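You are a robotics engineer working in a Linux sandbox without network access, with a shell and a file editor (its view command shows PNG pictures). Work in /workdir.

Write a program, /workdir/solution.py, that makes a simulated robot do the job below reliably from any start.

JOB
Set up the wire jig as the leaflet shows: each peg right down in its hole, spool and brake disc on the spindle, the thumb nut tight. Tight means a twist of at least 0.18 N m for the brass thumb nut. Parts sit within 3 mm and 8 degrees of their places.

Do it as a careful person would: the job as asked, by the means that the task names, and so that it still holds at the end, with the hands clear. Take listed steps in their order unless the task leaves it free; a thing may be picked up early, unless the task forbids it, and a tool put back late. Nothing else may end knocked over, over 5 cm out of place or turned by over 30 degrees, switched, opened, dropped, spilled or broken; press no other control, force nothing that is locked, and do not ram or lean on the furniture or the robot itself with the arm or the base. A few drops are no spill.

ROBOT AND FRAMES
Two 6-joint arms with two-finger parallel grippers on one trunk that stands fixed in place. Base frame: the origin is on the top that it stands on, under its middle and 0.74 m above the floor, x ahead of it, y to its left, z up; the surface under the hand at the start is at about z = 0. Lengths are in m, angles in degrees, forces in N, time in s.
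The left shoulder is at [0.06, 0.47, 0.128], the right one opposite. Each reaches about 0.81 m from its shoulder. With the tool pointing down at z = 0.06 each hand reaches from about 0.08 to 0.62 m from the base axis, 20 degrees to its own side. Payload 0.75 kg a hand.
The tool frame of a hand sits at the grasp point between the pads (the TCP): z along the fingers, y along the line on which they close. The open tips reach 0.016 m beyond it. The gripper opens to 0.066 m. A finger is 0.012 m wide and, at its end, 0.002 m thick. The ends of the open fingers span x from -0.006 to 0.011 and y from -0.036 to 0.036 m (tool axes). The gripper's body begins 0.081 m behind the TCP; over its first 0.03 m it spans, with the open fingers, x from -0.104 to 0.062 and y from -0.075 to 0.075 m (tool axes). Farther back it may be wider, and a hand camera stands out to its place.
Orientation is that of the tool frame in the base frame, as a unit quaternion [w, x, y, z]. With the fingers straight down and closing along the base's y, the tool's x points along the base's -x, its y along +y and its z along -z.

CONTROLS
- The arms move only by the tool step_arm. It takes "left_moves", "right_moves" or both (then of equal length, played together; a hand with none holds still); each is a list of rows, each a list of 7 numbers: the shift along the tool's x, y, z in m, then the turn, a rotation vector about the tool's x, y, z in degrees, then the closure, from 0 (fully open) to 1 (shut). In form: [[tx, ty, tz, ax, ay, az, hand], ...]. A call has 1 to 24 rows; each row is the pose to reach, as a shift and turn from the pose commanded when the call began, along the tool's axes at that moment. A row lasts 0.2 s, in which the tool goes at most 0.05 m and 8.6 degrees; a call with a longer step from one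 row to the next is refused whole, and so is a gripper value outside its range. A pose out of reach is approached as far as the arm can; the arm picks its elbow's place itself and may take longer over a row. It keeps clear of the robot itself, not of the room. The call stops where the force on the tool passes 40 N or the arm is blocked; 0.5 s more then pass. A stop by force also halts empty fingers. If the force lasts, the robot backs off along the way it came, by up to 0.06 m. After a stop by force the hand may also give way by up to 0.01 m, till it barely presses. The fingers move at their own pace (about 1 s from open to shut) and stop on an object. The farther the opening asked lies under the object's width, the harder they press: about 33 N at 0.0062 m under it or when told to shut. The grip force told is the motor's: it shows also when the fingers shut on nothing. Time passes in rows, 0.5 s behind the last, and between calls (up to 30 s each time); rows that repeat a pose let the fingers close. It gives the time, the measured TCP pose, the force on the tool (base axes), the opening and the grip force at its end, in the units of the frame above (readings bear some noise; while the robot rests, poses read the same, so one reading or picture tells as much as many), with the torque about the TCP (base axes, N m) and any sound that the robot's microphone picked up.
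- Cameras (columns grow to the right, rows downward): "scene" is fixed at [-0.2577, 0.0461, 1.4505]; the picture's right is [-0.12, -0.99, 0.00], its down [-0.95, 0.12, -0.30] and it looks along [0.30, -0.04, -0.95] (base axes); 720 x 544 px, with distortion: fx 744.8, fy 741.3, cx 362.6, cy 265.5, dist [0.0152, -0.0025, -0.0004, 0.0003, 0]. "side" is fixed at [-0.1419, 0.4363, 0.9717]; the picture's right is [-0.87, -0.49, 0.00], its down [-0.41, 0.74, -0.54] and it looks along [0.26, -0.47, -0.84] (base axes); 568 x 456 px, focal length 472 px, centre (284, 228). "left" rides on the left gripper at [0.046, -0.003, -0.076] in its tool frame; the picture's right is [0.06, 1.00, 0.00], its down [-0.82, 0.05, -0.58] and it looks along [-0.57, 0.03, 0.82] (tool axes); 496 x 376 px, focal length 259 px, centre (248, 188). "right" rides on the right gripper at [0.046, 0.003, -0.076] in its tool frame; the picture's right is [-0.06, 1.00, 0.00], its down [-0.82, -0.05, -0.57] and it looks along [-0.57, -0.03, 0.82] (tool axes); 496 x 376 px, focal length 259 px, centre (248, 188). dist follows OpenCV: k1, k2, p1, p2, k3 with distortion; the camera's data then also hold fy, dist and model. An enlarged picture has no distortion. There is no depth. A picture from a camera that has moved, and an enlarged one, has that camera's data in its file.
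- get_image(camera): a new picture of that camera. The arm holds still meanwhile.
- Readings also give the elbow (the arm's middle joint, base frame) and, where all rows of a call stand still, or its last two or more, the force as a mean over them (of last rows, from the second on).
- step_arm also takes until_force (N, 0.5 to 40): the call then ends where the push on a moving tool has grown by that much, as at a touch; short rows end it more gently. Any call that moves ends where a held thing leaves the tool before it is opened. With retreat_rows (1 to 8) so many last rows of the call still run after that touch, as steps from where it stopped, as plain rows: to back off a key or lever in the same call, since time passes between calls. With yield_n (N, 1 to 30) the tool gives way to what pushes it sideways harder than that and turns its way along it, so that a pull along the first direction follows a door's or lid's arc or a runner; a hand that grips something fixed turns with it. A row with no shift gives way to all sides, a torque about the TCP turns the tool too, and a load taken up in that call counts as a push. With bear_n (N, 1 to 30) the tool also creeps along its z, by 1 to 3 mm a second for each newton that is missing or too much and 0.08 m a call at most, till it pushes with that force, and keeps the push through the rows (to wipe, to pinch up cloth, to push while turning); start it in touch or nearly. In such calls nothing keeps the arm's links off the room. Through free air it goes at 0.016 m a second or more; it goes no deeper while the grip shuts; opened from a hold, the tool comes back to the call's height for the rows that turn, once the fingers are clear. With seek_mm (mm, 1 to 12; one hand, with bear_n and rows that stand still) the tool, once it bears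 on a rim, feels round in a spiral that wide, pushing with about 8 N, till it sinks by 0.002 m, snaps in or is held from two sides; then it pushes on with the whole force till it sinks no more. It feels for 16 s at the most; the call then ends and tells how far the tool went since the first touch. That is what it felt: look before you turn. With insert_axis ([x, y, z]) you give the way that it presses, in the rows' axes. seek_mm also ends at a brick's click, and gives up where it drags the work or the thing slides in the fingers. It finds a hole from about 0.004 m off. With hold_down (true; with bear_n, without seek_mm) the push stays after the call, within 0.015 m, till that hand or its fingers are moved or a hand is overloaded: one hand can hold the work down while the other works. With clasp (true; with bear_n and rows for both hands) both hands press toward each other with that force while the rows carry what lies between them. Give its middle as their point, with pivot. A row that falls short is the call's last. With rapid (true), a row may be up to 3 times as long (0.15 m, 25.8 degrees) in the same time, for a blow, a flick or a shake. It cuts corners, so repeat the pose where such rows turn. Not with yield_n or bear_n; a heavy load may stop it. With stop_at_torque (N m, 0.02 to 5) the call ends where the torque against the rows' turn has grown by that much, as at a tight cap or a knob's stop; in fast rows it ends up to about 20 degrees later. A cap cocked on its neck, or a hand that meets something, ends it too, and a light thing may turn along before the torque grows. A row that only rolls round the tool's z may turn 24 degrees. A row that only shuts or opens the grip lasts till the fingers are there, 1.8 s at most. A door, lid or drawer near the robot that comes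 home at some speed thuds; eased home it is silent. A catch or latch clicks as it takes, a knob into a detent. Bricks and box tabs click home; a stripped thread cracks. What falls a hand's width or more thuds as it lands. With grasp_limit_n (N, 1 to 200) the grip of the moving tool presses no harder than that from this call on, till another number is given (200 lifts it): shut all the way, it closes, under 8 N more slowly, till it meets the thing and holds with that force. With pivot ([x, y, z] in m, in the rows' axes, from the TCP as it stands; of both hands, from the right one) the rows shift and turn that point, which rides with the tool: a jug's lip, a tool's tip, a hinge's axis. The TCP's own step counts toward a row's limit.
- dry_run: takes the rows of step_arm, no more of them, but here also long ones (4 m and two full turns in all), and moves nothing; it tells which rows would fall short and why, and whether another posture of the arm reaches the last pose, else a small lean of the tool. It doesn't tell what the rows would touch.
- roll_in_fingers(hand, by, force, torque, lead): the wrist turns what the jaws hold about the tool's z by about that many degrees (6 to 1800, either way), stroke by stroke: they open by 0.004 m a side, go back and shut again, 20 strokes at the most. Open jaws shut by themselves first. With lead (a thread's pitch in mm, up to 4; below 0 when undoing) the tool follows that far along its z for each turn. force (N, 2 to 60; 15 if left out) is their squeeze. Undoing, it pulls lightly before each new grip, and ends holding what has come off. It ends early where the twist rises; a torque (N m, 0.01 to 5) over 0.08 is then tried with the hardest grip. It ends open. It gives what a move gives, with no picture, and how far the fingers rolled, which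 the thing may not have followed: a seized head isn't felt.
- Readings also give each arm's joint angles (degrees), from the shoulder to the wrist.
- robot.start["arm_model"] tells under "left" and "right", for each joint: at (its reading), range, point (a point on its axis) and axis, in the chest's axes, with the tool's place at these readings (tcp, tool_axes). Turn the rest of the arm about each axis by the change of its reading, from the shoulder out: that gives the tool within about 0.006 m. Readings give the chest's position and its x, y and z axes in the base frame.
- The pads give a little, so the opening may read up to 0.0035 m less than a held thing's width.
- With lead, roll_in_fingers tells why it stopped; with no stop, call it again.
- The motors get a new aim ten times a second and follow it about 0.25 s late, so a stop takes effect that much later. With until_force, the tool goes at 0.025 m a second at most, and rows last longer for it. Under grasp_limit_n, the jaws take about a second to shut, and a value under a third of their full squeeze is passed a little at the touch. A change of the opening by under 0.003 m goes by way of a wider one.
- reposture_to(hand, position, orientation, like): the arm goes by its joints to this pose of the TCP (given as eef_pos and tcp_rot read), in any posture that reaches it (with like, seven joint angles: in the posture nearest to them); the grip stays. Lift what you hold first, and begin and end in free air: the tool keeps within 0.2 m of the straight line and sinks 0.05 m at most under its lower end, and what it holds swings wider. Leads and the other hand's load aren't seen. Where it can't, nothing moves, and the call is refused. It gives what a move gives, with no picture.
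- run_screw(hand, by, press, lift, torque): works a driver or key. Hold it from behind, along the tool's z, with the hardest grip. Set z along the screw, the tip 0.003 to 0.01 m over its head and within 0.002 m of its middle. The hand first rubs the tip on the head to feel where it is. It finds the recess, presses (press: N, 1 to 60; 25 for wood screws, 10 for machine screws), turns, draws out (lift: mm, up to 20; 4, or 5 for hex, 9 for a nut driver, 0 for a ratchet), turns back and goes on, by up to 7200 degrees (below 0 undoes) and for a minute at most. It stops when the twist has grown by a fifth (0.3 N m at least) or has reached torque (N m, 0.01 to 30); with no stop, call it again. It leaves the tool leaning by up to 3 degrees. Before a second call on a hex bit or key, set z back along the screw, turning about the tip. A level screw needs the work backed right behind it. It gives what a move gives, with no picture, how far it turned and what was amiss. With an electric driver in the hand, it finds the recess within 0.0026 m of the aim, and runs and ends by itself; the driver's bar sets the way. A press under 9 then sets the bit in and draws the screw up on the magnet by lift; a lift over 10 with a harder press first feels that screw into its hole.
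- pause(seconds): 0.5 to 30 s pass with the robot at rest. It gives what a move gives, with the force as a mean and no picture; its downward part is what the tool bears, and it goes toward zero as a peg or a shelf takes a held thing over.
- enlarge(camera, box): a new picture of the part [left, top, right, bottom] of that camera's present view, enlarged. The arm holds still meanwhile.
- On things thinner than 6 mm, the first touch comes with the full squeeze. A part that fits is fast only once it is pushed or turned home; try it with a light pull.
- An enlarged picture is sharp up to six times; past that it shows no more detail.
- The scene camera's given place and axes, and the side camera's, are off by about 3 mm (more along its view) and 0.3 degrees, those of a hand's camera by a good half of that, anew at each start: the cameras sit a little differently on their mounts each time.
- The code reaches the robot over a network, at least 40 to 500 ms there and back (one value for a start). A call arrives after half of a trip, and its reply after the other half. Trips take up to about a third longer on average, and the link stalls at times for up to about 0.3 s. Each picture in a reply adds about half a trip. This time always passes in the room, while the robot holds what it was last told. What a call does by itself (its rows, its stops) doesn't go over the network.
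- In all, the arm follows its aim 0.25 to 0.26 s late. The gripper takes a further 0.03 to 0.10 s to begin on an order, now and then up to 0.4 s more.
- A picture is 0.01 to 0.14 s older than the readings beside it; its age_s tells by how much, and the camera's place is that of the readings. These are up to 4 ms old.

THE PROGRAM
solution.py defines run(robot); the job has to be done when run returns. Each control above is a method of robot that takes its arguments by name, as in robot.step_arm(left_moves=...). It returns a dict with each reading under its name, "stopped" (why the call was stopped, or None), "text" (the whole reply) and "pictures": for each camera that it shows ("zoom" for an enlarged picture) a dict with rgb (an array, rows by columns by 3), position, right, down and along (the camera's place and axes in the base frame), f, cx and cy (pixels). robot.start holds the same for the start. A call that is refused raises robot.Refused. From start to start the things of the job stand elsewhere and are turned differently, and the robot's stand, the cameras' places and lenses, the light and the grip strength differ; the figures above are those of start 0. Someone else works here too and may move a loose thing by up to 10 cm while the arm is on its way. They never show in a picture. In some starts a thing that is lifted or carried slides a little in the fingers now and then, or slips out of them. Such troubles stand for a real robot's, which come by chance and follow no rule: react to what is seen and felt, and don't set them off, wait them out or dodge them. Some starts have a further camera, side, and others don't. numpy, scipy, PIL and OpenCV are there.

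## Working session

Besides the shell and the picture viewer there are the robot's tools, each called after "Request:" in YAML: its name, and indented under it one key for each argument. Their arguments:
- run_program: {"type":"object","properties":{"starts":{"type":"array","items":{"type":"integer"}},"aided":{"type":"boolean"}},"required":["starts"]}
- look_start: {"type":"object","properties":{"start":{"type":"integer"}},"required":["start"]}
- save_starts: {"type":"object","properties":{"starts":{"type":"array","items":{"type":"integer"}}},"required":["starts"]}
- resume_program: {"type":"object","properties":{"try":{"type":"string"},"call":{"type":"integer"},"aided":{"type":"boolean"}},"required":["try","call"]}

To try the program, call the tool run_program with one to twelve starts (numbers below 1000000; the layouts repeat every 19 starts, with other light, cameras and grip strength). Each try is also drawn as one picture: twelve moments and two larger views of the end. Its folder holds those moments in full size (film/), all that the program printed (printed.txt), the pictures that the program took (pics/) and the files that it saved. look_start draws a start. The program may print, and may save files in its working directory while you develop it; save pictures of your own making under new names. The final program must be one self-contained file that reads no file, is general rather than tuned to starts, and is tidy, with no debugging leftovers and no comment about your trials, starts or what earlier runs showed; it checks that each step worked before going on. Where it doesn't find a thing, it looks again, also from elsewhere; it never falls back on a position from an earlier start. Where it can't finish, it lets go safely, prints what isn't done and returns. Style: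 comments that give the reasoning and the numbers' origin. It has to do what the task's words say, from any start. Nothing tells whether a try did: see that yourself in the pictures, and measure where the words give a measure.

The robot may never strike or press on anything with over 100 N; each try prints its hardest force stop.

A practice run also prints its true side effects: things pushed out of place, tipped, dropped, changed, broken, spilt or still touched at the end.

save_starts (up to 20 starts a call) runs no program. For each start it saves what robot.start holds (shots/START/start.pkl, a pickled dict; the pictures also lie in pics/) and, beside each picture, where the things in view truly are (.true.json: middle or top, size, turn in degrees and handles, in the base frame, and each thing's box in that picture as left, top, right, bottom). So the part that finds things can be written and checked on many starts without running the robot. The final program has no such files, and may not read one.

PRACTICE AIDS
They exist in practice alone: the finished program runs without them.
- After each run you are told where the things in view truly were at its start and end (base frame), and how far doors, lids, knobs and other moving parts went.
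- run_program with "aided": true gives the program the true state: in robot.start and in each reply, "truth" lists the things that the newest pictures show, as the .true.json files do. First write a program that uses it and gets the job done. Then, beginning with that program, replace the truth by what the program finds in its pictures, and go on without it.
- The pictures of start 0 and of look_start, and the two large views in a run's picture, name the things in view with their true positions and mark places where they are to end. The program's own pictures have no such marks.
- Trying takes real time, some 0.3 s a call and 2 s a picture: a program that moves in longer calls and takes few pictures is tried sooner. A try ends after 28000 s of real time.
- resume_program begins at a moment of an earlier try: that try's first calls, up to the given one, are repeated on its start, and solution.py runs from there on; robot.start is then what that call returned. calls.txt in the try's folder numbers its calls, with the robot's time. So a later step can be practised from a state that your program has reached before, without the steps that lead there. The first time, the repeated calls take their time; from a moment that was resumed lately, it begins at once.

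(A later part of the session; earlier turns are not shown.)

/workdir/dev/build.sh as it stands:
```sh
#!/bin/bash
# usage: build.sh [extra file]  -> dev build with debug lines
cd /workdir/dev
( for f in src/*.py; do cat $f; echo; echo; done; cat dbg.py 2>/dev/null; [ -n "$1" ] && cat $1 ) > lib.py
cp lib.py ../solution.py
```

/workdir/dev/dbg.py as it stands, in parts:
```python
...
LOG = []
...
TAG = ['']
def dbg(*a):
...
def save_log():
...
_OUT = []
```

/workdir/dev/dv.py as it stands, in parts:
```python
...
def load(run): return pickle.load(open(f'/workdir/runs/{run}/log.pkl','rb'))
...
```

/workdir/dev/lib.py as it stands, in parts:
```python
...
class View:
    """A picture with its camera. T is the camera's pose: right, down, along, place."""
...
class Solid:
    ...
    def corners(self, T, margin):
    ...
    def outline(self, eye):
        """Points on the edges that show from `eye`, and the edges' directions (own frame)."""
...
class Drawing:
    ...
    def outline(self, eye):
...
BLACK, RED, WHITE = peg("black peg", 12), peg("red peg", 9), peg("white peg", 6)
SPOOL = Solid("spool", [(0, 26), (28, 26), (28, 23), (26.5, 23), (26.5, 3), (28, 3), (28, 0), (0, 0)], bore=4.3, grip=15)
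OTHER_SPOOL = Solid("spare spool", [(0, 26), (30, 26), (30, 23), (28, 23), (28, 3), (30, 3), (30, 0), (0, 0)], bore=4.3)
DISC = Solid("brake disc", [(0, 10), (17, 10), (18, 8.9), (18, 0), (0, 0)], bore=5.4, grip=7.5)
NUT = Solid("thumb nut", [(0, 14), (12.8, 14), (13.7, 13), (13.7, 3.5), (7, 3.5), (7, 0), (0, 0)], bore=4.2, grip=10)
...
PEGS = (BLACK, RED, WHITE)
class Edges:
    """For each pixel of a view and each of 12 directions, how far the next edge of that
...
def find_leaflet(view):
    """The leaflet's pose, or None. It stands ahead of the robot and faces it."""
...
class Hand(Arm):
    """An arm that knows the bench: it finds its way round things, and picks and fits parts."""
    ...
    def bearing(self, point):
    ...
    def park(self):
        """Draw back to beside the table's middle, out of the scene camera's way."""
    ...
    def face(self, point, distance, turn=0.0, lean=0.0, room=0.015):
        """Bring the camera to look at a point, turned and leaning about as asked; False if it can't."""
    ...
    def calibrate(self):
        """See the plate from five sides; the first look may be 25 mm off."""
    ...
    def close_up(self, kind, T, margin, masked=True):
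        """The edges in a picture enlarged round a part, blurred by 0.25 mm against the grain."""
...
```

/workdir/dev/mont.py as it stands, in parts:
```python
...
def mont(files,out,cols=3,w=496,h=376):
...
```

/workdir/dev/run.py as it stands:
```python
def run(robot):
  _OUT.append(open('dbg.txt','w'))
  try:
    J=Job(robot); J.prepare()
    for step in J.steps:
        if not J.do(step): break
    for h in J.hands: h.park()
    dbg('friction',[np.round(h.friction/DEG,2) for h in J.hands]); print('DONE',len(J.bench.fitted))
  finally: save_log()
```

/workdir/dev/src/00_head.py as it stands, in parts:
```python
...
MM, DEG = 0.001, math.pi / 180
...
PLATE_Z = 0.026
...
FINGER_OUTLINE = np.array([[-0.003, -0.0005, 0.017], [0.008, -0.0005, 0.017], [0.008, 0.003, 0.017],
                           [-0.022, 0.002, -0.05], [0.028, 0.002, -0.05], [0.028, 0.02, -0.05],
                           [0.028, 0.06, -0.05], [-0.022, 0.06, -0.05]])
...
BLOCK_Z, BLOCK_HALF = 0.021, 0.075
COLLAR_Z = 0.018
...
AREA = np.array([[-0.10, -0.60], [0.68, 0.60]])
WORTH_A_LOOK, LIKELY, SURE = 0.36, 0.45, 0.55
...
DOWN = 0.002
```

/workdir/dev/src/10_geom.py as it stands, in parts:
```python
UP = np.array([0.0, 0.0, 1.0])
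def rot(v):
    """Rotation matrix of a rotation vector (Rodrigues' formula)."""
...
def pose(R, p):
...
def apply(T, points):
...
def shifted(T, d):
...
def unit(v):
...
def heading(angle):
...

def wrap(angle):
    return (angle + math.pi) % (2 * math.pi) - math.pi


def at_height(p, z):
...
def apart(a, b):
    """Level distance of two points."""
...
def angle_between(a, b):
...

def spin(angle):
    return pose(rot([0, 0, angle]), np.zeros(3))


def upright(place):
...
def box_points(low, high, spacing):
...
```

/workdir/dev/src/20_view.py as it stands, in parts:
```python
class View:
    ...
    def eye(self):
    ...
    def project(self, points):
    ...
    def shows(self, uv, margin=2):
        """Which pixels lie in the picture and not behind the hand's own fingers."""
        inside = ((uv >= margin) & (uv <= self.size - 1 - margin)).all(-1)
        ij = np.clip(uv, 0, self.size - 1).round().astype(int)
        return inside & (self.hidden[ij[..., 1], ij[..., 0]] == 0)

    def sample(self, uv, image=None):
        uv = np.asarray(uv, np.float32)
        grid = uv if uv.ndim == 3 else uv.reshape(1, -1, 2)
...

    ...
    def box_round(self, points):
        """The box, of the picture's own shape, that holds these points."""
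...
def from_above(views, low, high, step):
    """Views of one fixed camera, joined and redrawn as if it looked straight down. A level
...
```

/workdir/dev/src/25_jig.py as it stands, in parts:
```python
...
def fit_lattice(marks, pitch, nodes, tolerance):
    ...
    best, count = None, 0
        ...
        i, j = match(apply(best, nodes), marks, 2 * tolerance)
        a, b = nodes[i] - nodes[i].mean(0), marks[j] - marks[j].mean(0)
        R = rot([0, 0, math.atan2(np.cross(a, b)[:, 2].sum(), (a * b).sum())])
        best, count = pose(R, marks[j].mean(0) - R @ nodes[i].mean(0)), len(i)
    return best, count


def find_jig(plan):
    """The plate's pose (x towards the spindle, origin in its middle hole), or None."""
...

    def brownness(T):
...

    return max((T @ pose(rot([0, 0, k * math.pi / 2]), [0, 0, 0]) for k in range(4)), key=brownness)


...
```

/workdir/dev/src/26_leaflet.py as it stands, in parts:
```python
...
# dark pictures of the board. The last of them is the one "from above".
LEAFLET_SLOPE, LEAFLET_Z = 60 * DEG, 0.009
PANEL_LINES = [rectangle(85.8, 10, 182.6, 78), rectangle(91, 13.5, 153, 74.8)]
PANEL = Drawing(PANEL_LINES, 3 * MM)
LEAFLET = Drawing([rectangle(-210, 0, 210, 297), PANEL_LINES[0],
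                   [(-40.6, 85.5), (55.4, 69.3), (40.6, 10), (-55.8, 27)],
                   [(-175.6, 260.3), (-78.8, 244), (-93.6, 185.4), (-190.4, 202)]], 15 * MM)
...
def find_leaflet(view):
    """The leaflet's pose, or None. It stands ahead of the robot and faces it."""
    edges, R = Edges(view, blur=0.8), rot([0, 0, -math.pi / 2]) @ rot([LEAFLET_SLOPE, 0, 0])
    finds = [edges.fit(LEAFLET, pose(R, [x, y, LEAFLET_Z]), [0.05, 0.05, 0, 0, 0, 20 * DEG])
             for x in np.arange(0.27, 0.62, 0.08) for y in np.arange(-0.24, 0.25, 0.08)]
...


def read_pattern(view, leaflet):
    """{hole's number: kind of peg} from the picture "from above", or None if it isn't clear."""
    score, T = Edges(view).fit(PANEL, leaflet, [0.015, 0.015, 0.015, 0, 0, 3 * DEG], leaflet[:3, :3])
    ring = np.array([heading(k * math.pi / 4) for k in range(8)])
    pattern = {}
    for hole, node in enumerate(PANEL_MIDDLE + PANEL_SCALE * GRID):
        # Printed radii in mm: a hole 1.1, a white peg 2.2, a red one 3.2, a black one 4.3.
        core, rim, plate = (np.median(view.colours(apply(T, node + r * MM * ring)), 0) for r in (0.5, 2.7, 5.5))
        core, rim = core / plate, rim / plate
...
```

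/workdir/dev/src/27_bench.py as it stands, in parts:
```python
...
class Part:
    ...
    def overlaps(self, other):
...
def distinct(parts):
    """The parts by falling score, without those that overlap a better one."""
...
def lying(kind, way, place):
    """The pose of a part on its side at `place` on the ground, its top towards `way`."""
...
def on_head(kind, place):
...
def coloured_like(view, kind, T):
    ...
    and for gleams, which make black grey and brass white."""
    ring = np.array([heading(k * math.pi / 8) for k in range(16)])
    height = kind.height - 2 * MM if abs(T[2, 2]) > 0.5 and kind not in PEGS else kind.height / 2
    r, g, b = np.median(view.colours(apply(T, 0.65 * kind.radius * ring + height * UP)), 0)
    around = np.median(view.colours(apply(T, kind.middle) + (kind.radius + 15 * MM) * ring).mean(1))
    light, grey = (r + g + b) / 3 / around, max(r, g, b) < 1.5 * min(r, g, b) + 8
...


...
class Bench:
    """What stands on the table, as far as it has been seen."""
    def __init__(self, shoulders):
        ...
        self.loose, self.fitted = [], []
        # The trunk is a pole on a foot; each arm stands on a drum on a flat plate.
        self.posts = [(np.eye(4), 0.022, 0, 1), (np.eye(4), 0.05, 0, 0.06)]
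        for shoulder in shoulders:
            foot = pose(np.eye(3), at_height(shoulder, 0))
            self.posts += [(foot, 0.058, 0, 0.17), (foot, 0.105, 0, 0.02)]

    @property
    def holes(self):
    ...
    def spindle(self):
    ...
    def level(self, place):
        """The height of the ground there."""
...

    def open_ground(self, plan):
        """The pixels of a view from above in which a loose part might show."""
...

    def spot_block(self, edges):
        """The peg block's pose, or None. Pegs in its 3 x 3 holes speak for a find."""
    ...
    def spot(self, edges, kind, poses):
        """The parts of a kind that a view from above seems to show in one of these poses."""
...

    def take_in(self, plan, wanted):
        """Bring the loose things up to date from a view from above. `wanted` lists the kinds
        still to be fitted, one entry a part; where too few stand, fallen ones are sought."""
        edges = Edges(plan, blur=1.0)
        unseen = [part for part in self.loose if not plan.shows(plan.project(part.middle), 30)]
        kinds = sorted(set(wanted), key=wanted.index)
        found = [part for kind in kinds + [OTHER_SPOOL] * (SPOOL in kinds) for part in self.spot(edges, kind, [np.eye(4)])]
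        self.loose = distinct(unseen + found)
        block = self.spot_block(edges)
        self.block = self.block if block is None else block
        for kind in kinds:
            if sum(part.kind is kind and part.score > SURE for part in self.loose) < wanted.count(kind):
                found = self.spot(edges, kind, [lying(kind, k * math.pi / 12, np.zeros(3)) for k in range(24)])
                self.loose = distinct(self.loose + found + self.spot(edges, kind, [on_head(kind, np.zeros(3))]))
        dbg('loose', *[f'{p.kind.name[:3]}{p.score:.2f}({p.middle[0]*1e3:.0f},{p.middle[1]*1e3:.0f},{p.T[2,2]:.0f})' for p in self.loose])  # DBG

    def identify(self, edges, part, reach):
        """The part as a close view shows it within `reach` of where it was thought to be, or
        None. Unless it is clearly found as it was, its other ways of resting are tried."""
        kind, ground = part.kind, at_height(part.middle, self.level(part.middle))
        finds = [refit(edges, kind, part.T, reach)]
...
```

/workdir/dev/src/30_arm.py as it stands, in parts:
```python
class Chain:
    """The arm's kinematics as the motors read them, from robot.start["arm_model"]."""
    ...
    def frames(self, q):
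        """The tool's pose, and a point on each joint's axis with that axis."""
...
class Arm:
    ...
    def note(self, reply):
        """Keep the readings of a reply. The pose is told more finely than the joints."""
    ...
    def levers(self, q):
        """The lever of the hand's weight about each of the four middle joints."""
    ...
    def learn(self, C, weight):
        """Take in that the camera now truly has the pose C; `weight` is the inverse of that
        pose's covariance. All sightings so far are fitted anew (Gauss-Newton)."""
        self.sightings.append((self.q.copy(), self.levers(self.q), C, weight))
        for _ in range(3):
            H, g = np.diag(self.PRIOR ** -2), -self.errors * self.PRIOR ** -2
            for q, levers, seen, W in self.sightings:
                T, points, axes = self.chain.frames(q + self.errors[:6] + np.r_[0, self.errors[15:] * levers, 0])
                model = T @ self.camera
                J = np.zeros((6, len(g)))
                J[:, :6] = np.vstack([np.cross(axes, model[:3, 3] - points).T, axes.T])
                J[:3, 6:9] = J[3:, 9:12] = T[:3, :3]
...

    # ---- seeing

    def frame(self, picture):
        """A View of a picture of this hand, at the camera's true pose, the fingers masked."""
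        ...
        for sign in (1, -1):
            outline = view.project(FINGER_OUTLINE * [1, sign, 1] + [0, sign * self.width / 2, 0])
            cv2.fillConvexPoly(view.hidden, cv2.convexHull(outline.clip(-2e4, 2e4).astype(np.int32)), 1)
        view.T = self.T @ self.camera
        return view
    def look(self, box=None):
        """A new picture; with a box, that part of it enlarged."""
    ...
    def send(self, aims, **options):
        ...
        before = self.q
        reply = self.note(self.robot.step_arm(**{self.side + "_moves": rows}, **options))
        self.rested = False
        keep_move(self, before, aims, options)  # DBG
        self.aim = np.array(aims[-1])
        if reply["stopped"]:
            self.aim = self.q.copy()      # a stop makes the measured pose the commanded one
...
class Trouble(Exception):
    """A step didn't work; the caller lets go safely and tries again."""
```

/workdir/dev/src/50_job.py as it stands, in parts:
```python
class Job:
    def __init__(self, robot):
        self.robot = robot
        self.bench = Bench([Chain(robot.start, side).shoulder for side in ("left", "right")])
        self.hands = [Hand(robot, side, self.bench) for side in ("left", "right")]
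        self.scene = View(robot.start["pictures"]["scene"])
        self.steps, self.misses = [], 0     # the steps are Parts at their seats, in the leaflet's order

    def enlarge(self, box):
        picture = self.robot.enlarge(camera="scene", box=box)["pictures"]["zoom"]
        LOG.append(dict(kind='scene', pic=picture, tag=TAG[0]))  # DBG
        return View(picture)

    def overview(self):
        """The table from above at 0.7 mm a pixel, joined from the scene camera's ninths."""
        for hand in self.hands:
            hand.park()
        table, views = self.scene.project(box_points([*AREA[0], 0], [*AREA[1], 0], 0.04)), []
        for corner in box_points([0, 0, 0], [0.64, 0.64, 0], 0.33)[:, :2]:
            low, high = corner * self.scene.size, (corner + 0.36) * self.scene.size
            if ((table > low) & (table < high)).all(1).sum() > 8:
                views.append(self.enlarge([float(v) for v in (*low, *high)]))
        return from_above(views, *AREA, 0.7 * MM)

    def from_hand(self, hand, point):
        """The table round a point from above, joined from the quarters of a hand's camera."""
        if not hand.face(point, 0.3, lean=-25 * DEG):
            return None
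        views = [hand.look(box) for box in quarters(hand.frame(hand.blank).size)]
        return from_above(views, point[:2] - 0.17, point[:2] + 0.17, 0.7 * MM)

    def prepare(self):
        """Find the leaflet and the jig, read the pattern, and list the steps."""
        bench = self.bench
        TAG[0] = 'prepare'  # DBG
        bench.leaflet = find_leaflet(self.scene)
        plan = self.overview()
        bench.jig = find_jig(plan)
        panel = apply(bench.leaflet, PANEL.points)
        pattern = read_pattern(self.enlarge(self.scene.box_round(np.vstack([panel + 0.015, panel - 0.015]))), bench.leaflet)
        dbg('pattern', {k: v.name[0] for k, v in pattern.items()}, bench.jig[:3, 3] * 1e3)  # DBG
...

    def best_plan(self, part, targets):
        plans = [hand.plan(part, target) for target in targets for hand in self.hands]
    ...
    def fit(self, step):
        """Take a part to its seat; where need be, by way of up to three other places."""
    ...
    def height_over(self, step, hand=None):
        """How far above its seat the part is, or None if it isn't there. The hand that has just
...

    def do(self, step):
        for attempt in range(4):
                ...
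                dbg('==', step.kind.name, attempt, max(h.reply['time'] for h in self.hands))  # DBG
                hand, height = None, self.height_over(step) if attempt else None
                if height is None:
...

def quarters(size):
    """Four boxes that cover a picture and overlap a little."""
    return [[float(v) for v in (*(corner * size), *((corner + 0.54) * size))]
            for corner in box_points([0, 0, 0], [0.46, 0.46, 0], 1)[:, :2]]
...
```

View /tmp/m.png

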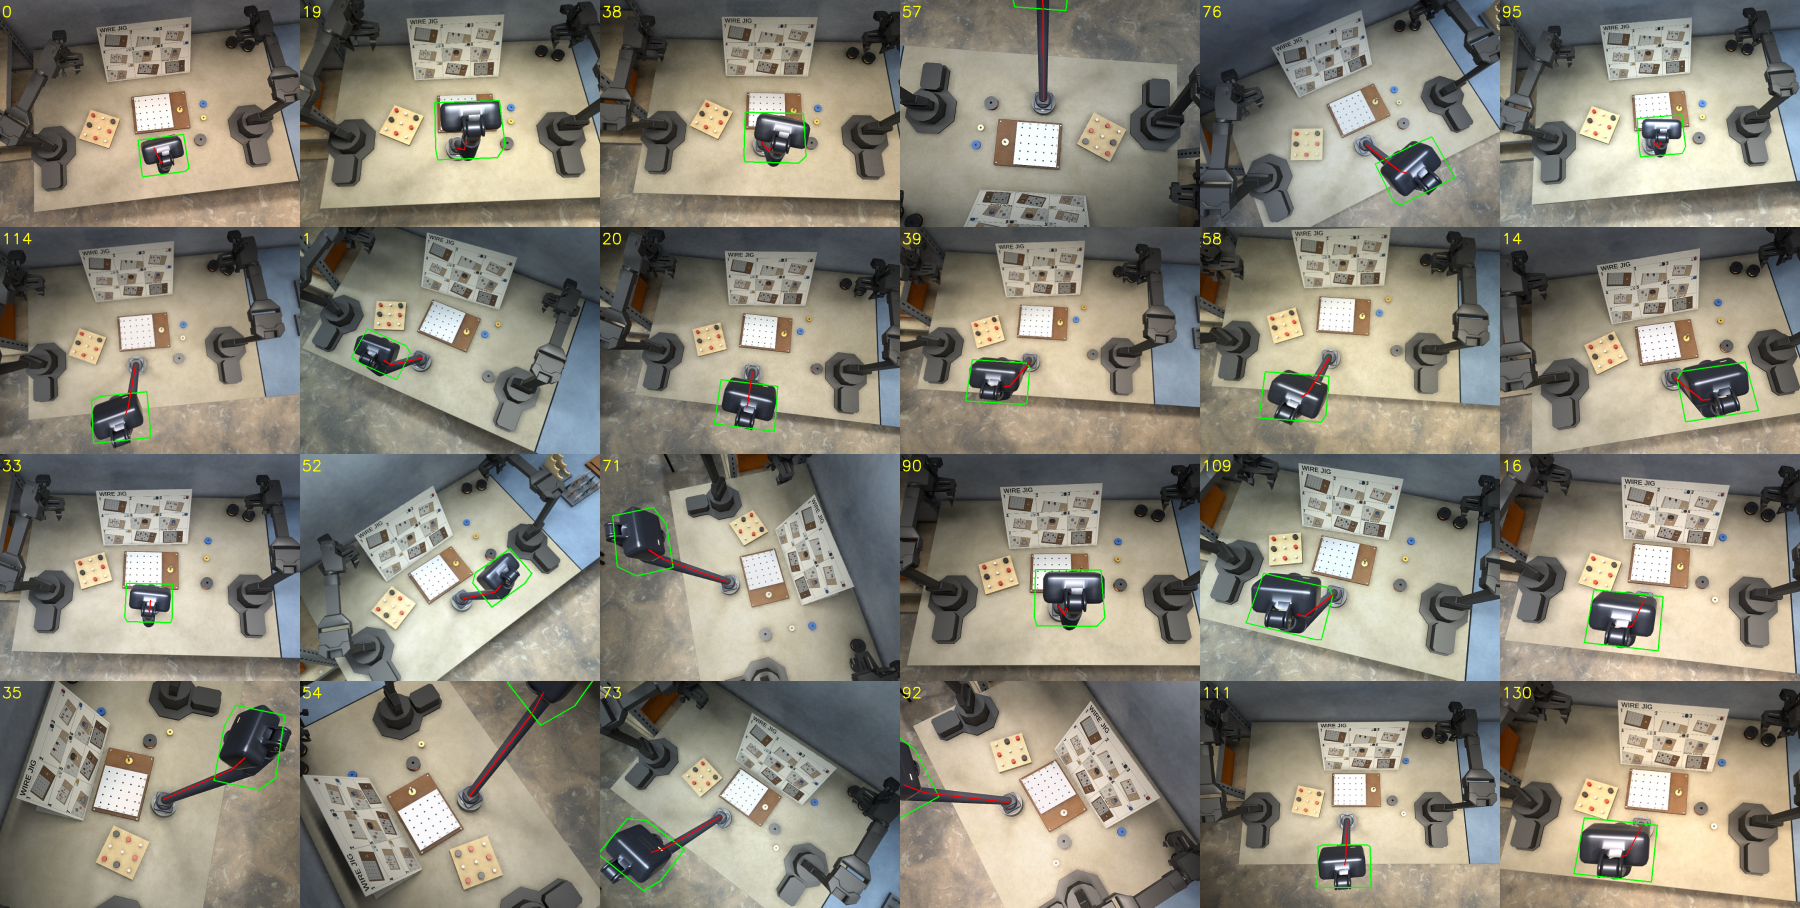

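```bash
cd /workdir/dev; ls ../shots/57/pics; python3 -c "
import json;d=json.load(open('../shots/57/pics/000_side.true.json'));print(str(d)[:1500])"; cat > a16.py <<'E'
from dv import *
import json,time,os,lib
for s in map(int,sys.argv[1:]):
    S=pickle.load(open(f'/workdir/shots/{s}/start.pkl','rb'))
    for cam in ('scene','side'):
        v=View(S['pictures'][cam]); t=time.time(); print(s,cam,end=' ')
        T=find_leaflet(v)
        if T is not None: print('    ',T[:3,3]*1e3,'%.1f'%np.degrees(math.atan2(T[1,0],T[0,0])),'%.1f'%(time.time()-t))
E
python3 a16.py 19 57 54 35 71 92 52 | paste -s | sed 's/\t\([0-9]\)/\n\1/g'
```

```text
000_left.json
000_left.png
000_left.true.json
000_right.json
000_right.png
000_right.true.json
000_scene.json
000_scene.png
000_scene.true.json
000_side.json
000_side.png
000_side.true.json
{'time_s': 0.0, 'things': [{'name': 'large black peg', 'centre': [0.145, 0.293, 0.025], 'size': [0.024, 0.024, 0.029], 'yaw': -115.0, 'tilt': 0, 'foot_top_z': [0.01, 0.039], 'box': [169, 189, 179, 200]}, {'name': 'large black peg', 'centre': [0.149, 0.181, 0.025], 'size': [0.024, 0.024, 0.029], 'yaw': -115.0, 'tilt': 0, 'foot_top_z': [0.01, 0.039], 'box': [197, 210, 207, 222]}, {'name': 'medium red peg', 'centre': [0.078, 0.268, 0.025], 'size': [0.018, 0.018, 0.029], 'yaw': -115.0, 'tilt': 0, 'foot_top_z': [0.01, 0.039], 'box': [155, 208, 163, 218]}, {'name': 'medium red peg', 'centre': [0.19, 0.272, 0.025], 'size': [0.018, 0.018, 0.029], 'yaw': -115.0, 'tilt': 0, 'foot_top_z': [0.01, 0.039], 'box': [188, 185, 196, 194]}, {'name': 'medium red peg', 'centre': [0.103, 0.202, 0.025], 'size': [0.018, 0.018, 0.029], 'yaw': -115.0, 'tilt': 0, 'foot_top_z': [0.01, 0.039], 'box': [179, 216, 187, 226]}, {'name': 'small white peg', 'centre': [0.099, 0.314, 0.025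], 'size': [0.012, 0.012, 0.029], 'yaw': -115.0, 'tilt': 0, 'foot_top_z': [0.01, 0.039], 'box': [152, 195, 158, 203]}, {'name': 'small white peg', 'centre': [0.169, 0.227, 0.025], 'size': [0.012, 0.012, 0.029], 'yaw': -115.0, 'tilt': 0, 'foot_top_z': [0.01, 0.039], 'box': [194, 199, 200, 206]}, {'name': 'small white peg', 'centre': [0.058, 0.223, 0.025], 'size': [0.012, 0.012, 0.029], 'yaw': -115.0, 'tilt': 0, 'foot_top_z': [0.01, 0.039], 'box': [160, 223, 166, 231]}, {'name': 'small white peg', 'centre': [0.124, 0.248, 0.025], 
19 scene leaflet 0.63 [0.24, 0.27, 0.52, 0.52]	     [375.56 -16.52  15.  ] -89.5 5.1
19 side leaflet 0.65 [0.23, 0.24, 0.26, 0.59]	     [361.98  -3.87  14.06] -89.0 3.6
57 scene leaflet 0.79 [0.22, 0.26, 0.28, 0.77]	     [366.4  -14.32   7.81] -89.0 5.3
57 side leaflet 0.88 [0.21, 0.22, 0.23, 0.86]	     [363.35 -15.69   9.4 ] -89.3 3.6
54 scene leaflet 0.59 [0.24, 0.24, 0.25, 0.56]	     [291.05 -76.05   7.76] -89.2 5.3
54 side leaflet 0.86 [0.22, 0.23, 0.3, 0.8]	     [283.8  -73.6   14.35] -89.4 3.9
35 scene leaflet 0.54 [0.23, 0.24, 0.3, 0.53]	     [282.51 -71.8   10.12] -89.2 5.1
35 side leaflet 0.89 [0.25, 0.25, 0.32, 0.75]	     [286.7  -80.26  14.46] -89.8 3.7
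71 scene leaflet 0.70 [0.54, 0.55, 0.68, 0.69]	     [309.9   24.88   9.71] -87.5 4.8
71 side leaflet 0.80 [0.69, 0.69, 0.71, 0.71]	     [303.29  41.22  13.43] -87.1 4.1
92 scene leaflet 0.66 [0.23, 0.23, 0.48, 0.59]	     [294.51 -84.01  11.89] -89.8 5.2
92 side leaflet 0.83 [0.26, 0.27, 0.44, 0.68]	     [290.34 -75.76  13.08] -89.5 4.1
52 scene leaflet 0.77 [0.77, 0.77, 0.77, 0.77]	     [310.64  35.26   8.97] -87.4 4.7
52 side leaflet 0.86 [0.85, 0.85, 0.85, 0.86]	     [302.87  36.29   9.13] -87.1 3.5
```

```bash
cd /workdir/dev; cp -r src src_bak1; python3 - <<'E'
import re
def sub(f,a,b,n=1):
    s=open(f).read(); assert s.count(a)>=1,(f,a); 
    if n==1: assert s.count(a)==1,(f,a,s.count(a))
    open(f,'w').write(s.replace(a,b))
g='src/10_geom.py'
sub(g,'''def wrap(angle):''','''def ring(count):
    return np.array([heading(2 * math.pi * k / count) for k in range(count)])


def wrap(angle):''')
sub(g,'''def spin(angle):''','''def level_fit(points, marks):
    """The level shift and turn that lays the points best on the marks."""
    a, b = points - points.mean(0), marks - marks.mean(0)
    R = rot([0, 0, math.atan2(np.cross(a, b)[:, 2].sum(), (a * b).sum())])
    return pose(R, marks.mean(0) - R @ points.mean(0))


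def rod(a, b, radius):
    """A cylinder from a to b, as (frame, radius, bottom, top)."""
    a, b = sorted(np.array([a, b], float), key=lambda end: end[2])
    turn = np.cross(UP, unit(b - a)) / np.sinc(angle_between(b - a, UP) / math.pi)
    return pose(rot(turn), a), radius, 0.0, np.linalg.norm(b - a)


def spin(angle):''')
sub('src/25_jig.py','''        a, b = nodes[i] - nodes[i].mean(0), marks[j] - marks[j].mean(0)
        R = rot([0, 0, math.atan2(np.cross(a, b)[:, 2].sum(), (a * b).sum())])
        best, count = pose(R, marks[j].mean(0) - R @ nodes[i].mean(0)), len(i)
''','''        best, count = level_fit(nodes[i], marks[j]), len(i)
''')
sub('src/25_jig.py','''    return max((T @ pose(rot([0, 0, k * math.pi / 2]), [0, 0, 0]) for k in range(4)), key=brownness)
''','''    *_, second, best = sorted((T @ spin(k * math.pi / 2) for k in range(4)), key=brownness)
    dbg('jig', count, brownness(best), brownness(second), best[:3, 3] * 1e3, math.atan2(best[1, 0], best[0, 0]) / DEG)  # DBG
    return best if brownness(best) > 1.15 * brownness(second) else None
''')
sub('src/26_leaflet.py','''    ring = np.array([heading(k * math.pi / 4) for k in range(8)])
''','')
sub('src/26_leaflet.py','r * MM * ring)','r * MM * ring(8))')
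b='src/27_bench.py'
sub(b,'''    ring = np.array([heading(k * math.pi / 8) for k in range(16)])
''','')
sub(b,'kind.radius * ring + height','kind.radius * ring(16) + height')
sub(b,'15 * MM) * ring)','15 * MM) * ring(16))')
sub(b,'''        # The trunk is a pole on a foot; each arm stands on a drum on a flat plate.
        self.posts = [(np.eye(4), 0.022, 0, 1), (np.eye(4), 0.05, 0, 0.06)]
        for shoulder in shoulders:
            foot = pose(np.eye(3), at_height(shoulder, 0))
            self.posts += [(foot, 0.058, 0, 0.17), (foot, 0.105, 0, 0.02)]
''','''        # The trunk is a foot, a pole that leans back and a head on it. Each arm stands on a
        # drum on a flat plate.
        self.posts = [rod([0, 0, 0], [0, 0, 0.05], 0.045), rod([0, 0, 0.05], [0, 0, 0.1], 0.032),
                      rod([0, 0, 0.06], [-0.14, 0, 0.54], 0.022), rod([-0.15, 0, 0.52], [-0.15, 0, 0.68], 0.028),
                      rod([-0.125, -0.058, 0.64], [-0.125, 0.058, 0.64], 0.043)]
        for shoulder in shoulders:
            self.posts += [rod(at_height(shoulder, 0), at_height(shoulder, top), radius)
                           for top, radius in ((0.17, 0.058), (0.02, 0.105))]
''')
s=open(b).read()
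i=s.index('    def open_ground'); j=s.index('    def spot_block')
s=s[:i]+'''    def veil(self, plan, arms):
        """Mark what the robot and the leaflet hide in a view from above."""
        for T, radius, bottom, top in self.posts + arms:
            plan.hide(apply(T, np.vstack([radius * ring(12) + z * UP for z in np.linspace(bottom, top, 8)])))
        if self.leaflet is not None:
            plan.hide(apply(self.leaflet, box_points([-0.21, 0, 0], [0.21, 0.297, 0], 0.05)))
        return plan

    def open_ground(self, plan):
        """The pixels of a view from above in which a loose part might show."""
        mask = 1 - plan.hidden
        taken = [(part.middle, part.kind.radius) for part in self.fitted] + [(self.spindle[:3, 3], 0.012)]
        for place, radius in taken:
            cv2.circle(mask, [int(v) for v in plan.project(place)], int(radius * plan.f[0] / plan.eye[2]), 0, -1)
        return mask > 0

'''+s[j:]
open(b,'w').write(s)
sub(b,'''    def take_in(self, plan, wanted):
        """Bring the loose things up to date from a view from above. `wanted` lists the kinds
        still to be fitted, one entry a part; where too few stand, fallen ones are sought."""
        edges = Edges(plan, blur=1.0)
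        unseen = [part for part in self.loose if not plan.shows(plan.project(part.middle), 30)]
        kinds = sorted(set(wanted), key=wanted.index)
        found = [part for kind in kinds + [OTHER_SPOOL] * (SPOOL in kinds) for part in self.spot(edges, kind, [np.eye(4)])]
        self.loose = distinct(unseen + found)
        block = self.spot_block(edges)
        self.block = self.block if block is None else block
        for kind in kinds:
            if sum(part.kind is kind and part.score > SURE for part in self.loose) < wanted.count(kind):
                found = self.spot(edges, kind, [lying(kind, k * math.pi / 12, np.zeros(3)) for k in range(24)])
                self.loose = distinct(self.loose + found + self.spot(edges, kind, [on_head(kind, np.zeros(3))]))
''','''    def lacking(self, wanted, least):
        """The kinds of which fewer are listed, with that score at least, than `wanted` has."""
        return [kind for kind in dict.fromkeys(wanted)
                if sum(part.kind is kind and part.score > least for part in self.loose) < wanted.count(kind)]

    def take_in(self, plan, wanted):
        """List the loose things that a view from above shows. `wanted` has the kind of each part
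        still to be fitted; where too few stand, fallen ones are sought."""
        edges = Edges(plan, blur=1.0)
        for kind in dict.fromkeys(wanted + [OTHER_SPOOL] * (SPOOL in wanted)):
            self.loose = distinct(self.loose + self.spot(edges, kind, [np.eye(4)]))
        block = self.spot_block(edges)
        self.block = self.block if block is None else block
        for kind in self.lacking(wanted, SURE):
            found = self.spot(edges, kind, [lying(kind, k * math.pi / 12, np.zeros(3)) for k in range(24)])
            self.loose = distinct(self.loose + found + self.spot(edges, kind, [on_head(kind, np.zeros(3))]))
''')
sub(b,'''    def identify(self''','''    def correct(self, part, seen):
        """Replace an entry by what was seen from close by, if anything. The block and its other
        pegs were listed from the same far view as a peg in it, so they are as far off."""
        self.loose.remove(part)
        if seen is None:
            return
        if self.level(part.middle) == BLOCK_Z and min(part.T[2, 2], seen.T[2, 2]) > 0.5:
            shift = at_height(seen.middle - part.middle, 0)
            for other in self.loose:
                other.T = shifted(other.T, shift * (self.level(other.middle) == BLOCK_Z))
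            self.block = shifted(self.block, shift)
        self.loose = [other for other in self.loose if not other.overlaps(seen)] + [seen]

    def identify(self''')
sub('src/20_view.py','''    def sample(self''','''    def hide(self, points):
        """Mark what lies behind the convex body of these points."""
        points = points[(points - self.eye) @ self.T[:3, 2] > 0.02]
        if len(points):
            cv2.fillConvexPoly(self.hidden, cv2.convexHull(self.project(points).astype(np.int32)), 1)

    def sample(self''')
sub('src/20_view.py','''not behind the hand's own fingers''','''aren't hidden''')
a='src/30_arm.py'
sub(a,'''            outline = view.project(FINGER_OUTLINE * [1, sign, 1] + [0, sign * self.width / 2, 0])
            cv2.fillConvexPoly(view.hidden, cv2.convexHull(outline.clip(-2e4, 2e4).astype(np.int32)), 1)
''','''            view.hide((FINGER_OUTLINE + [0, self.width / 2, 0]) * [1, sign, 1])
''')
sub(a,'''        """Take in that the camera now truly has the pose C; `weight` is the inverse of that
        pose's covariance. All sightings so far are fitted anew (Gauss-Newton)."""
        self.sightings.append((self.q.copy(), self.levers(self.q), C, weight))
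        for _ in range(3):
''','''        """Take in that the camera now truly has the pose C; `weight` is the inverse of that
        pose's covariance."""
        self.sightings.append((self.q.copy(), self.levers(self.q), C, weight))
        self.reckon()

    def reckon(self, move=np.eye(4)):
        """Fit the errors to all sightings (Gauss-Newton), after a move of the plate they refer to."""
        self.sightings = [(q, levers, move @ seen, W) for q, levers, seen, W in self.sightings]
        for _ in range(3):
''')
sub(a,'''        reply = self.note(self.robot.step_arm(**{self.side + "_moves": rows}, **options))
''','''        try:
            reply = self.note(self.robot.step_arm(**{self.side + "_moves": rows}, **options))
        except self.robot.Refused as refusal:
            raise Trouble(f"a move was refused: {refusal}") from None
''')
sub(a,'''    # ---- seeing

    def frame''','''    def links(self):
        """Upper arm, forearm and hand as rods."""
        T, joints, _ = self.chain.frames(self.q)
        return [rod(joints[1], joints[2], 0.04), rod(joints[2], joints[4], 0.04), rod(joints[4], T[:3, 3], 0.06)]

    # ---- seeing

    def frame''')
j='src/50_job.py'
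s=open(j).read()
i=s.index('class Job'); k=s.index('    def best_plan')
s='''class Job:
    def __init__(self, robot):
        self.robot = robot
        self.bench = Bench([Chain(robot.start, side).shoulder for side in ("left", "right")])
        self.hands = [Hand(robot, side, self.bench) for side in ("left", "right")]
        self.fixed = {name: View(robot.start["pictures"][name]) for name in ("scene", "side")
                      if name in robot.start["pictures"] and name not in IGNORE}
        self.steps, self.misses = [], 0     # the steps are Parts at their seats, in the leaflet's order

    def enlarge(self, camera, box):
        picture = self.robot.enlarge(camera=camera, box=box)["pictures"]["zoom"]
        LOG.append(dict(kind='scene', pic=picture, tag=TAG[0], camera=camera))  # DBG
        return View(picture)

    def overview(self, camera="scene"):
        """The table from above at 0.7 mm a pixel, joined from a fixed camera's ninths."""
        for hand in self.hands:
            hand.park()
        whole, views = self.fixed[camera], []
        table = whole.project(box_points([*AREA[0], 0], [*AREA[1], 0], 0.04))
        for corner in box_points([0, 0, 0], [0.64, 0.64, 0], 0.33)[:, :2]:
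            low, high = corner * whole.size, (corner + 0.36) * whole.size
            if ((table > low) & (table < high)).all(1).sum() > 8:
                views.append(self.enlarge(camera, [float(v) for v in (*low, *high)]))
        return self.bench.veil(from_above(views, *AREA, 0.7 * MM), [link for hand in self.hands for link in hand.links()])

    def from_hand(self, hand, point):
        """The table round a point from above, joined from the quarters of a hand's camera."""
        hand.closure = 0.0
        if not hand.face(point, 0.3, lean=-25 * DEG):
            return None
        size = hand.frame(hand.blank).size
        views = [hand.look([float(v) for v in (*(corner * size), *((corner + 0.54) * size))])
                 for corner in box_points([0, 0, 0], [0.46, 0.46, 0], 1)[:, :2]]
        return self.bench.veil(from_above(views, point[:2] - 0.2, point[:2] + 0.2, 0.7 * MM), [])

    def use(self, hand, calibrated=True):
        for other in self.hands:
            if other is not hand:
                other.park()
        if calibrated and len(hand.sightings) < 3:
            TAG[0] = 'calibrate'  # DBG
            hand.calibrate()
            dbg('errors', hand.side, hand.errors[:6] / DEG, hand.errors[12:15] * 1e3)  # DBG
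        return hand

    def nearest_hand(self, point):
        return min(self.hands, key=lambda hand: apart(hand.chain.shoulder, point))

    # ---- what is to be done

    def seek_jig(self):
        """The trunk's head may hide the jig from the scene camera; then the others look."""
        for camera in list(self.fixed)[1:]:
            if (jig := find_jig(self.overview(camera))) is not None:
                return jig
        for point in sorted(SEARCH_POINTS, key=lambda point: abs(point[1])):
            for hand in self.hands:
                plan = self.from_hand(self.use(hand, calibrated=False), point)
                if plan is not None and (jig := find_jig(plan)) is not None:
                    return jig
        raise Trouble("the jig isn't to be found")

    def anchor(self):
        """A slanting view, or one from an arm whose errors are unknown, places the jig only to
        1 or 2 cm. Seen from it, the arms' feet then seem displaced; it is moved till they aren't."""
        feet = np.array([self.use(hand).chain.shoulder for hand in self.hands])
        for _ in range(5):
            move = level_fit(feet + [at_height(hand.errors[12:14], 0) for hand in self.hands], feet)
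            self.bench.jig = move @ self.bench.jig
            for hand in self.hands:
                hand.reckon(move)
            dbg('anchor', self.bench.jig[:3, 3] * 1e3, math.atan2(self.bench.jig[1, 0], self.bench.jig[0, 0]) / DEG)  # DBG

    def panel_views(self, leaflets):
        """Enlarged views of the leaflet's last picture, each with the leaflet's pose in it."""
        def box(view, leaflet):
            panel = apply(leaflet, PANEL.points)
            return view.box_round(np.vstack([panel + 0.015, panel - 0.015]))

        for camera, leaflet in leaflets.items():
            yield self.enlarge(camera, box(self.fixed[camera], leaflet)), leaflet
        for hand in self.hands[::-1]:
            middle = apply(self.bench.leaflet, [0, 0.12, 0])
            if self.use(hand).face(middle, 0.36, -0.6 * hand.bearing(middle), 15 * DEG):
                view = hand.look()
                if (leaflet := find_leaflet(view)) is not None:
                    self.bench.leaflet = leaflet
                    yield hand.look(box(view, leaflet)), leaflet

    def prepare(self):
        """Find the leaflet and the jig, read the pattern, list the steps and the loose parts."""
        bench = self.bench
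        TAG[0] = 'prepare'  # DBG
        leaflets = {camera: T for camera, view in self.fixed.items() if (T := find_leaflet(view)) is not None}
        if 'leaflet' in IGNORE: leaflets = {}  # DBG
        bench.leaflet = next(iter(leaflets.values()), None)
        plan = self.overview()
        jig = find_jig(plan)
        bench.jig = self.seek_jig() if jig is None else jig
        if bench.leaflet is None:       # till it is found, it is taken to stand right behind the jig
            bench.leaflet = pose(LEAFLET_AXES, at_height(bench.jig[:3, 3] + [0.11, 0, 0], LEAFLET_Z))
        if jig is None:
            self.anchor()
        pattern = next(filter(None, (read_pattern(*sight) for sight in self.panel_views(leaflets))), None)
        if pattern is None:
            raise Trouble("the leaflet can't be read")
        dbg('pattern', {k: v.name[0] for k, v in pattern.items()}, bench.jig[:3, 3] * 1e3)  # DBG
        self.steps = [Part(kind, upright(bench.holes[hole])) for kind in PEGS for hole in pattern if pattern[hole] is kind]
        height = COLLAR_Z
        for kind in (SPOOL, DISC, NUT):
            self.steps.append(Part(kind, upright(at_height(bench.spindle[:3, 3], height))))
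            height += kind.height
        for _ in self.searches(plan):       # a part that isn't listed couldn't be kept clear of
            if not bench.lacking(self.wanted(), LIKELY):
                break

    def wanted(self):
        return [step.kind for step in self.steps if step not in self.bench.fitted]

    # ---- finding the parts

    def searches(self, plan):
        """List the loose parts anew from an overview, then add what the hands' cameras show,
        first where most was hidden. Yields after each view."""
        def shown(point):
            return plan.shows(plan.project(point + box_points([-0.1, -0.1, 0], [0.1, 0.1, 0], 0.02))).mean()

        bench = self.bench
        TAG[0] = 'search'  # DBG
        bench.loose = [part for part in bench.loose if not plan.shows(plan.project(part.kind.corners(part.T, 0))).all()]
        bench.take_in(plan, self.wanted())
        yield
        for point in sorted(SEARCH_POINTS, key=shown):
            close = self.from_hand(self.use(self.nearest_hand(point)), point)
            if close is not None:
                bench.take_in(close, self.wanted())
                yield

    def inspect(self, part):
        """Look at a listed part from close by, and correct or drop its entry."""
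        hand, seen = self.use(self.nearest_hand(part.middle)), None
        TAG[0] = 'locate'  # DBG
        hand.closure = 0.0
        if hand.face(part.middle, 0.17, (0, 60, -60)[self.misses % 3] * DEG):
            seen = self.bench.identify(hand.close_up(part.kind, part.T, LISTED_WITHIN + 0.01), part)
        self.misses = 0 if seen else self.misses + 1        # the next look is from another side
        self.bench.correct(part, seen)
        return seen

    def locate(self, kind):
        """A loose part of the kind. One that has fallen on the jig comes first: it is in the way."""
        def best_listed(tries):
            for _ in range(tries):
                parts = [part for part in self.bench.loose if part.kind is kind]
                if parts and (seen := self.inspect(max(parts, key=urgency))):
                    return seen
            return None

        def urgency(part):
            return part.score + 0.3 * (self.bench.level(part.middle) == PLATE_Z)

        if seen := best_listed(1):
            return seen
        for _ in self.searches(self.overview()):
            if seen := best_listed(4):
                return seen
        raise Trouble(f"no {kind.name} is to be found")

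    # ---- fitting them

'''+s[k:]
i=s.index('\n\ndef quarters')
s=s[:i]+'''
    def work(self):
        """The steps in their order. Nothing goes on the spindle over a missing part. What later
        work may have disturbed is looked at once more."""
        fitted = self.bench.fitted
        for step in self.steps:
            if not self.do(step) and step.kind not in PEGS:
                break
        for step in [step for step in fitted if step.kind in PEGS]:
            height = self.height_over(step, self.hands[0])
            if height is None or height >= DOWN:
                fitted.remove(step)
                self.do(step, fresh=False)
'''
s=s.replace('''    def do(self, step):''','''    def do(self, step, fresh=True):''').replace("self.height_over(step) if attempt else None","None if fresh and not attempt else self.height_over(step)")
open(j,'w').write(s)
sub(b,'def identify(self, edges, part, reach):','def identify(self, edges, part):')
sub(b,'''"""The part as a close view shows it within `reach` of where it was thought to be, or
        None. Unless it is clearly found as it was, its other ways of resting are tried."""
        kind, ground = part.kind, at_height(part.middle, self.level(part.middle))''','''"""The part as a close view shows it near its listed place, or None. Unless it is
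        clearly found as listed, its other ways of resting are tried."""
        kind, ground, reach = part.kind, at_height(part.middle, self.level(part.middle)), LISTED_WITHIN''')
l='src/26_leaflet.py'
sub(l,'''LEAFLET_SLOPE, LEAFLET_Z = 60 * DEG, 0.009''','''LEAFLET_AXES, LEAFLET_Z = rot([0, 0, -90 * DEG]) @ rot([60 * DEG, 0, 0]), 0.009''')
sub(l,'''    edges, R = Edges(view, blur=0.8), rot([0, 0, -math.pi / 2]) @ rot([LEAFLET_SLOPE, 0, 0])
    finds = [edges.fit(LEAFLET, pose(R, [x''','''    edges = Edges(view, blur=0.8)
    finds = [edges.fit(LEAFLET, pose(LEAFLET_AXES, [x''')
open('src/00_head.py','a').write('''LISTED_WITHIN = 0.014
SEARCH_POINTS = np.array([[0.1, 0.23, 0], [0.36, 0.26, 0], [0.19, 0.0, 0], [0.1, -0.22, 0], [0.36, -0.28, 0]])
''')
open('dbg.py','a').write("IGNORE = ()\n")
open('run.py','w').write('''def run(robot):
  _OUT.append(open('dbg.txt','w'))
  try:
    job = Job(robot)
    try:
        job.prepare()
        job.work()
    except Trouble as trouble:
        print(trouble); dbg('TROUBLE', str(trouble))
    for h in job.hands: h.park()
    dbg('friction',[np.round(h.friction/DEG,2) for h in job.hands]); print('DONE',len(job.bench.fitted))
  finally: save_log()
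''')
E
./build.sh run.py; python3 -c "import lib"; cat > a19.py <<'E'
from dv import *
import time
ims=[]
for s in (1,2,3,12):
    L=load(f'005_start{s}'); vs=[View(e['pic']) for e in L if e.get('tag')=='tile']; e=[e for e in L if e.get('tag')=='scene'][0]; sc=View(e['pic'])
    t=time.time(); P=from_above(vs,*AREA,.0007)
    B=Bench([[.06,.47,.128],[.06,-.47,.128]]); B.jig=find_jig(P); B.leaflet=find_leaflet(sc); B.veil(P,[])
    B.take_in(P,[BLACK]*2+[RED]*3+[WHITE]*4+[SPOOL,DISC,NUT]); print(s,time.time()-t)
    im=P.rgb[...,::-1].clip(0,255).astype(np.uint8); im[...,1][P.hidden>0]//=2; ims.append(im)
mont(ims,'/tmp/m.png',4,370,570)
E
python3 a19.py
```

```text
jig 25 1.7404425 1.1316358 [217.12  -4.88  26.  ] -89.70
leaflet 0.66 [0.22, 0.23, 0.5, 0.59]
block 1.04 [142.7  252.57  21.  ]
block 0.54 [206.42   8.28  21.  ]
block 0.50 [195.3 -97.8  21. ]
block 0.32 [ 234.55 -166.25   21.  ]
loose thu0.77(319,-262,1) bla0.77(207,225,1) whi0.75(77,281,1) spo0.74(54,-315,1) red0.74(171,319,1) red0.74(161,206,1) bla0.73(124,300,1) whi0.72(142,253,1) whi0.72(189,272,1) red0.71(96,235,1) bra0.68(247,-221,1) whi0.62(114,187,1) spa0.49(554,-455,1)
1 17.21013355255127
jig 25 1.9231428 1.1618891 [320.51 -20.59  26.  ] -90.18
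leaflet 0.76 [0.27, 0.32, 0.65, 0.75]
block 1.36 [236.67 216.68  21.  ]
block 0.51 [336.44 -10.33  21.  ]
block 0.49 [ 299.11 -109.23   21.  ]
block 0.29 [ 336.48 -183.62   21.  ]
loose bla0.78(306,204,1) red0.77(196,189,1) red0.77(250,286,1) bla0.76(209,258,1) spo0.75(133,-302,1) red0.74(265,175,1) whi0.69(278,245,1) thu0.67(289,-361,1) whi0.66(237,217,1) whi0.65(224,147,1) whi0.59(167,230,1) bra0.59(307,-254,1)
2 16.790100812911987
jig 25 1.7685652 1.1434777 [280.9  -15.37  26.  ] -89.97
leaflet 0.81 [0.29, 0.32, 0.35, 0.69]
block 1.05 [344.75 256.23  21.  ]
block 0.51 [294.58  -3.33  21.  ]
block 0.50 [ 297.84 -107.07   21.  ]
block 0.31 [ 259.65 -177.47   21.  ]
loose bla0.78(335,306,1) spo0.77(204,-318,1) bla0.72(405,218,1) red0.70(356,208,1) thu0.69(213,-434,1) red0.68(296,246,1) whi0.65(286,295,1) bra0.62(376,-323,1) red0.61(384,316,1) whi0.60(395,266,1) whi0.60(345,256,1) whi0.47(329,134,0)
3 18.34426212310791
jig 25 1.9984589 1.3318549 [235.56 -15.81  26.  ] -90.44
leaflet 0.75 [0.26, 0.29, 0.56, 0.6]
block 1.05 [334.71 175.74  21.  ]
block 0.51 [249.69  -3.4   21.  ]
block 0.50 [ 213.45 -108.31   21.  ]
block 0.31 [ 251.78 -178.16   21.  ]
loose bla0.79(340,226,1) spo0.78(180,-317,1) bla0.76(379,120,1) red0.72(329,126,1) whi0.71(290,232,1) red0.71(285,182,1) red0.71(390,221,1) whi0.70(384,170,1) whi0.70(335,176,1) whi0.69(278,132,1) thu0.67(291,-254,1) bra0.66(277,-320,1) spa0.39(539,-552,1)
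12 16.560311555862427
```

View /tmp/m.png

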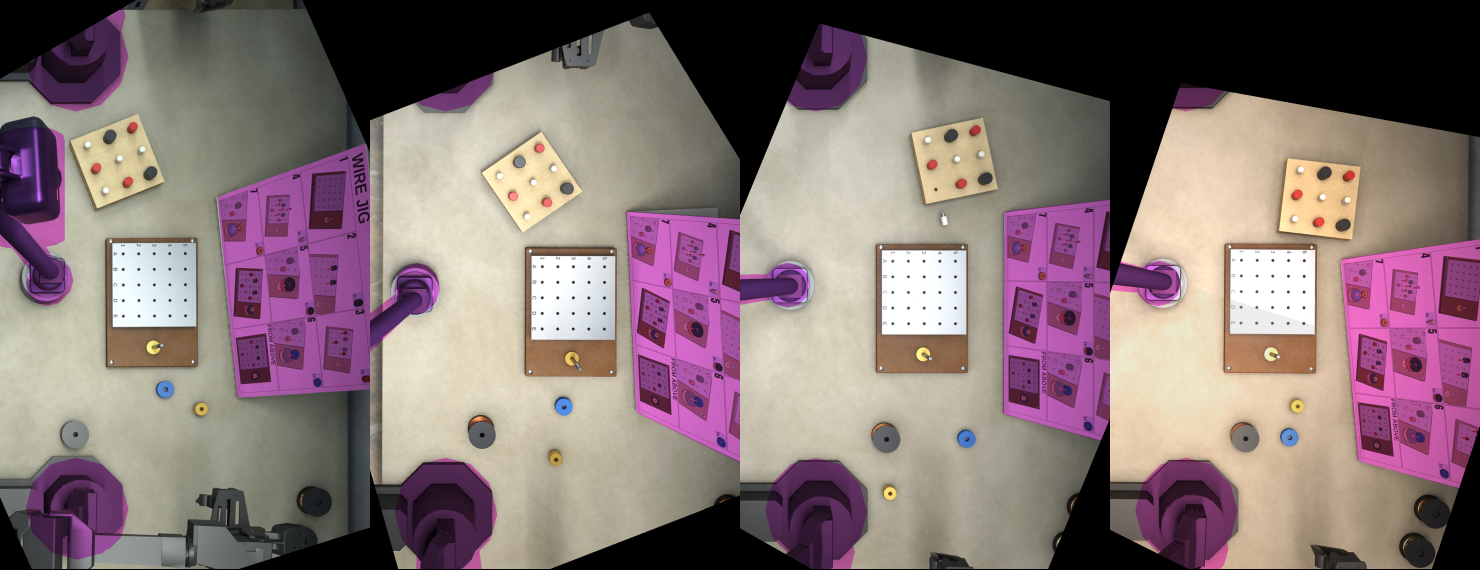

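```bash
cd /workdir/dev; sed -i 's/\[0, 0, 0.05\], 0.045)/[0, 0, 0.05], 0.05)/; s/(0.02, 0.105))/(0.02, 0.11))/' src/27_bench.py; ./build.sh run.py
```

```text
(no output)
```

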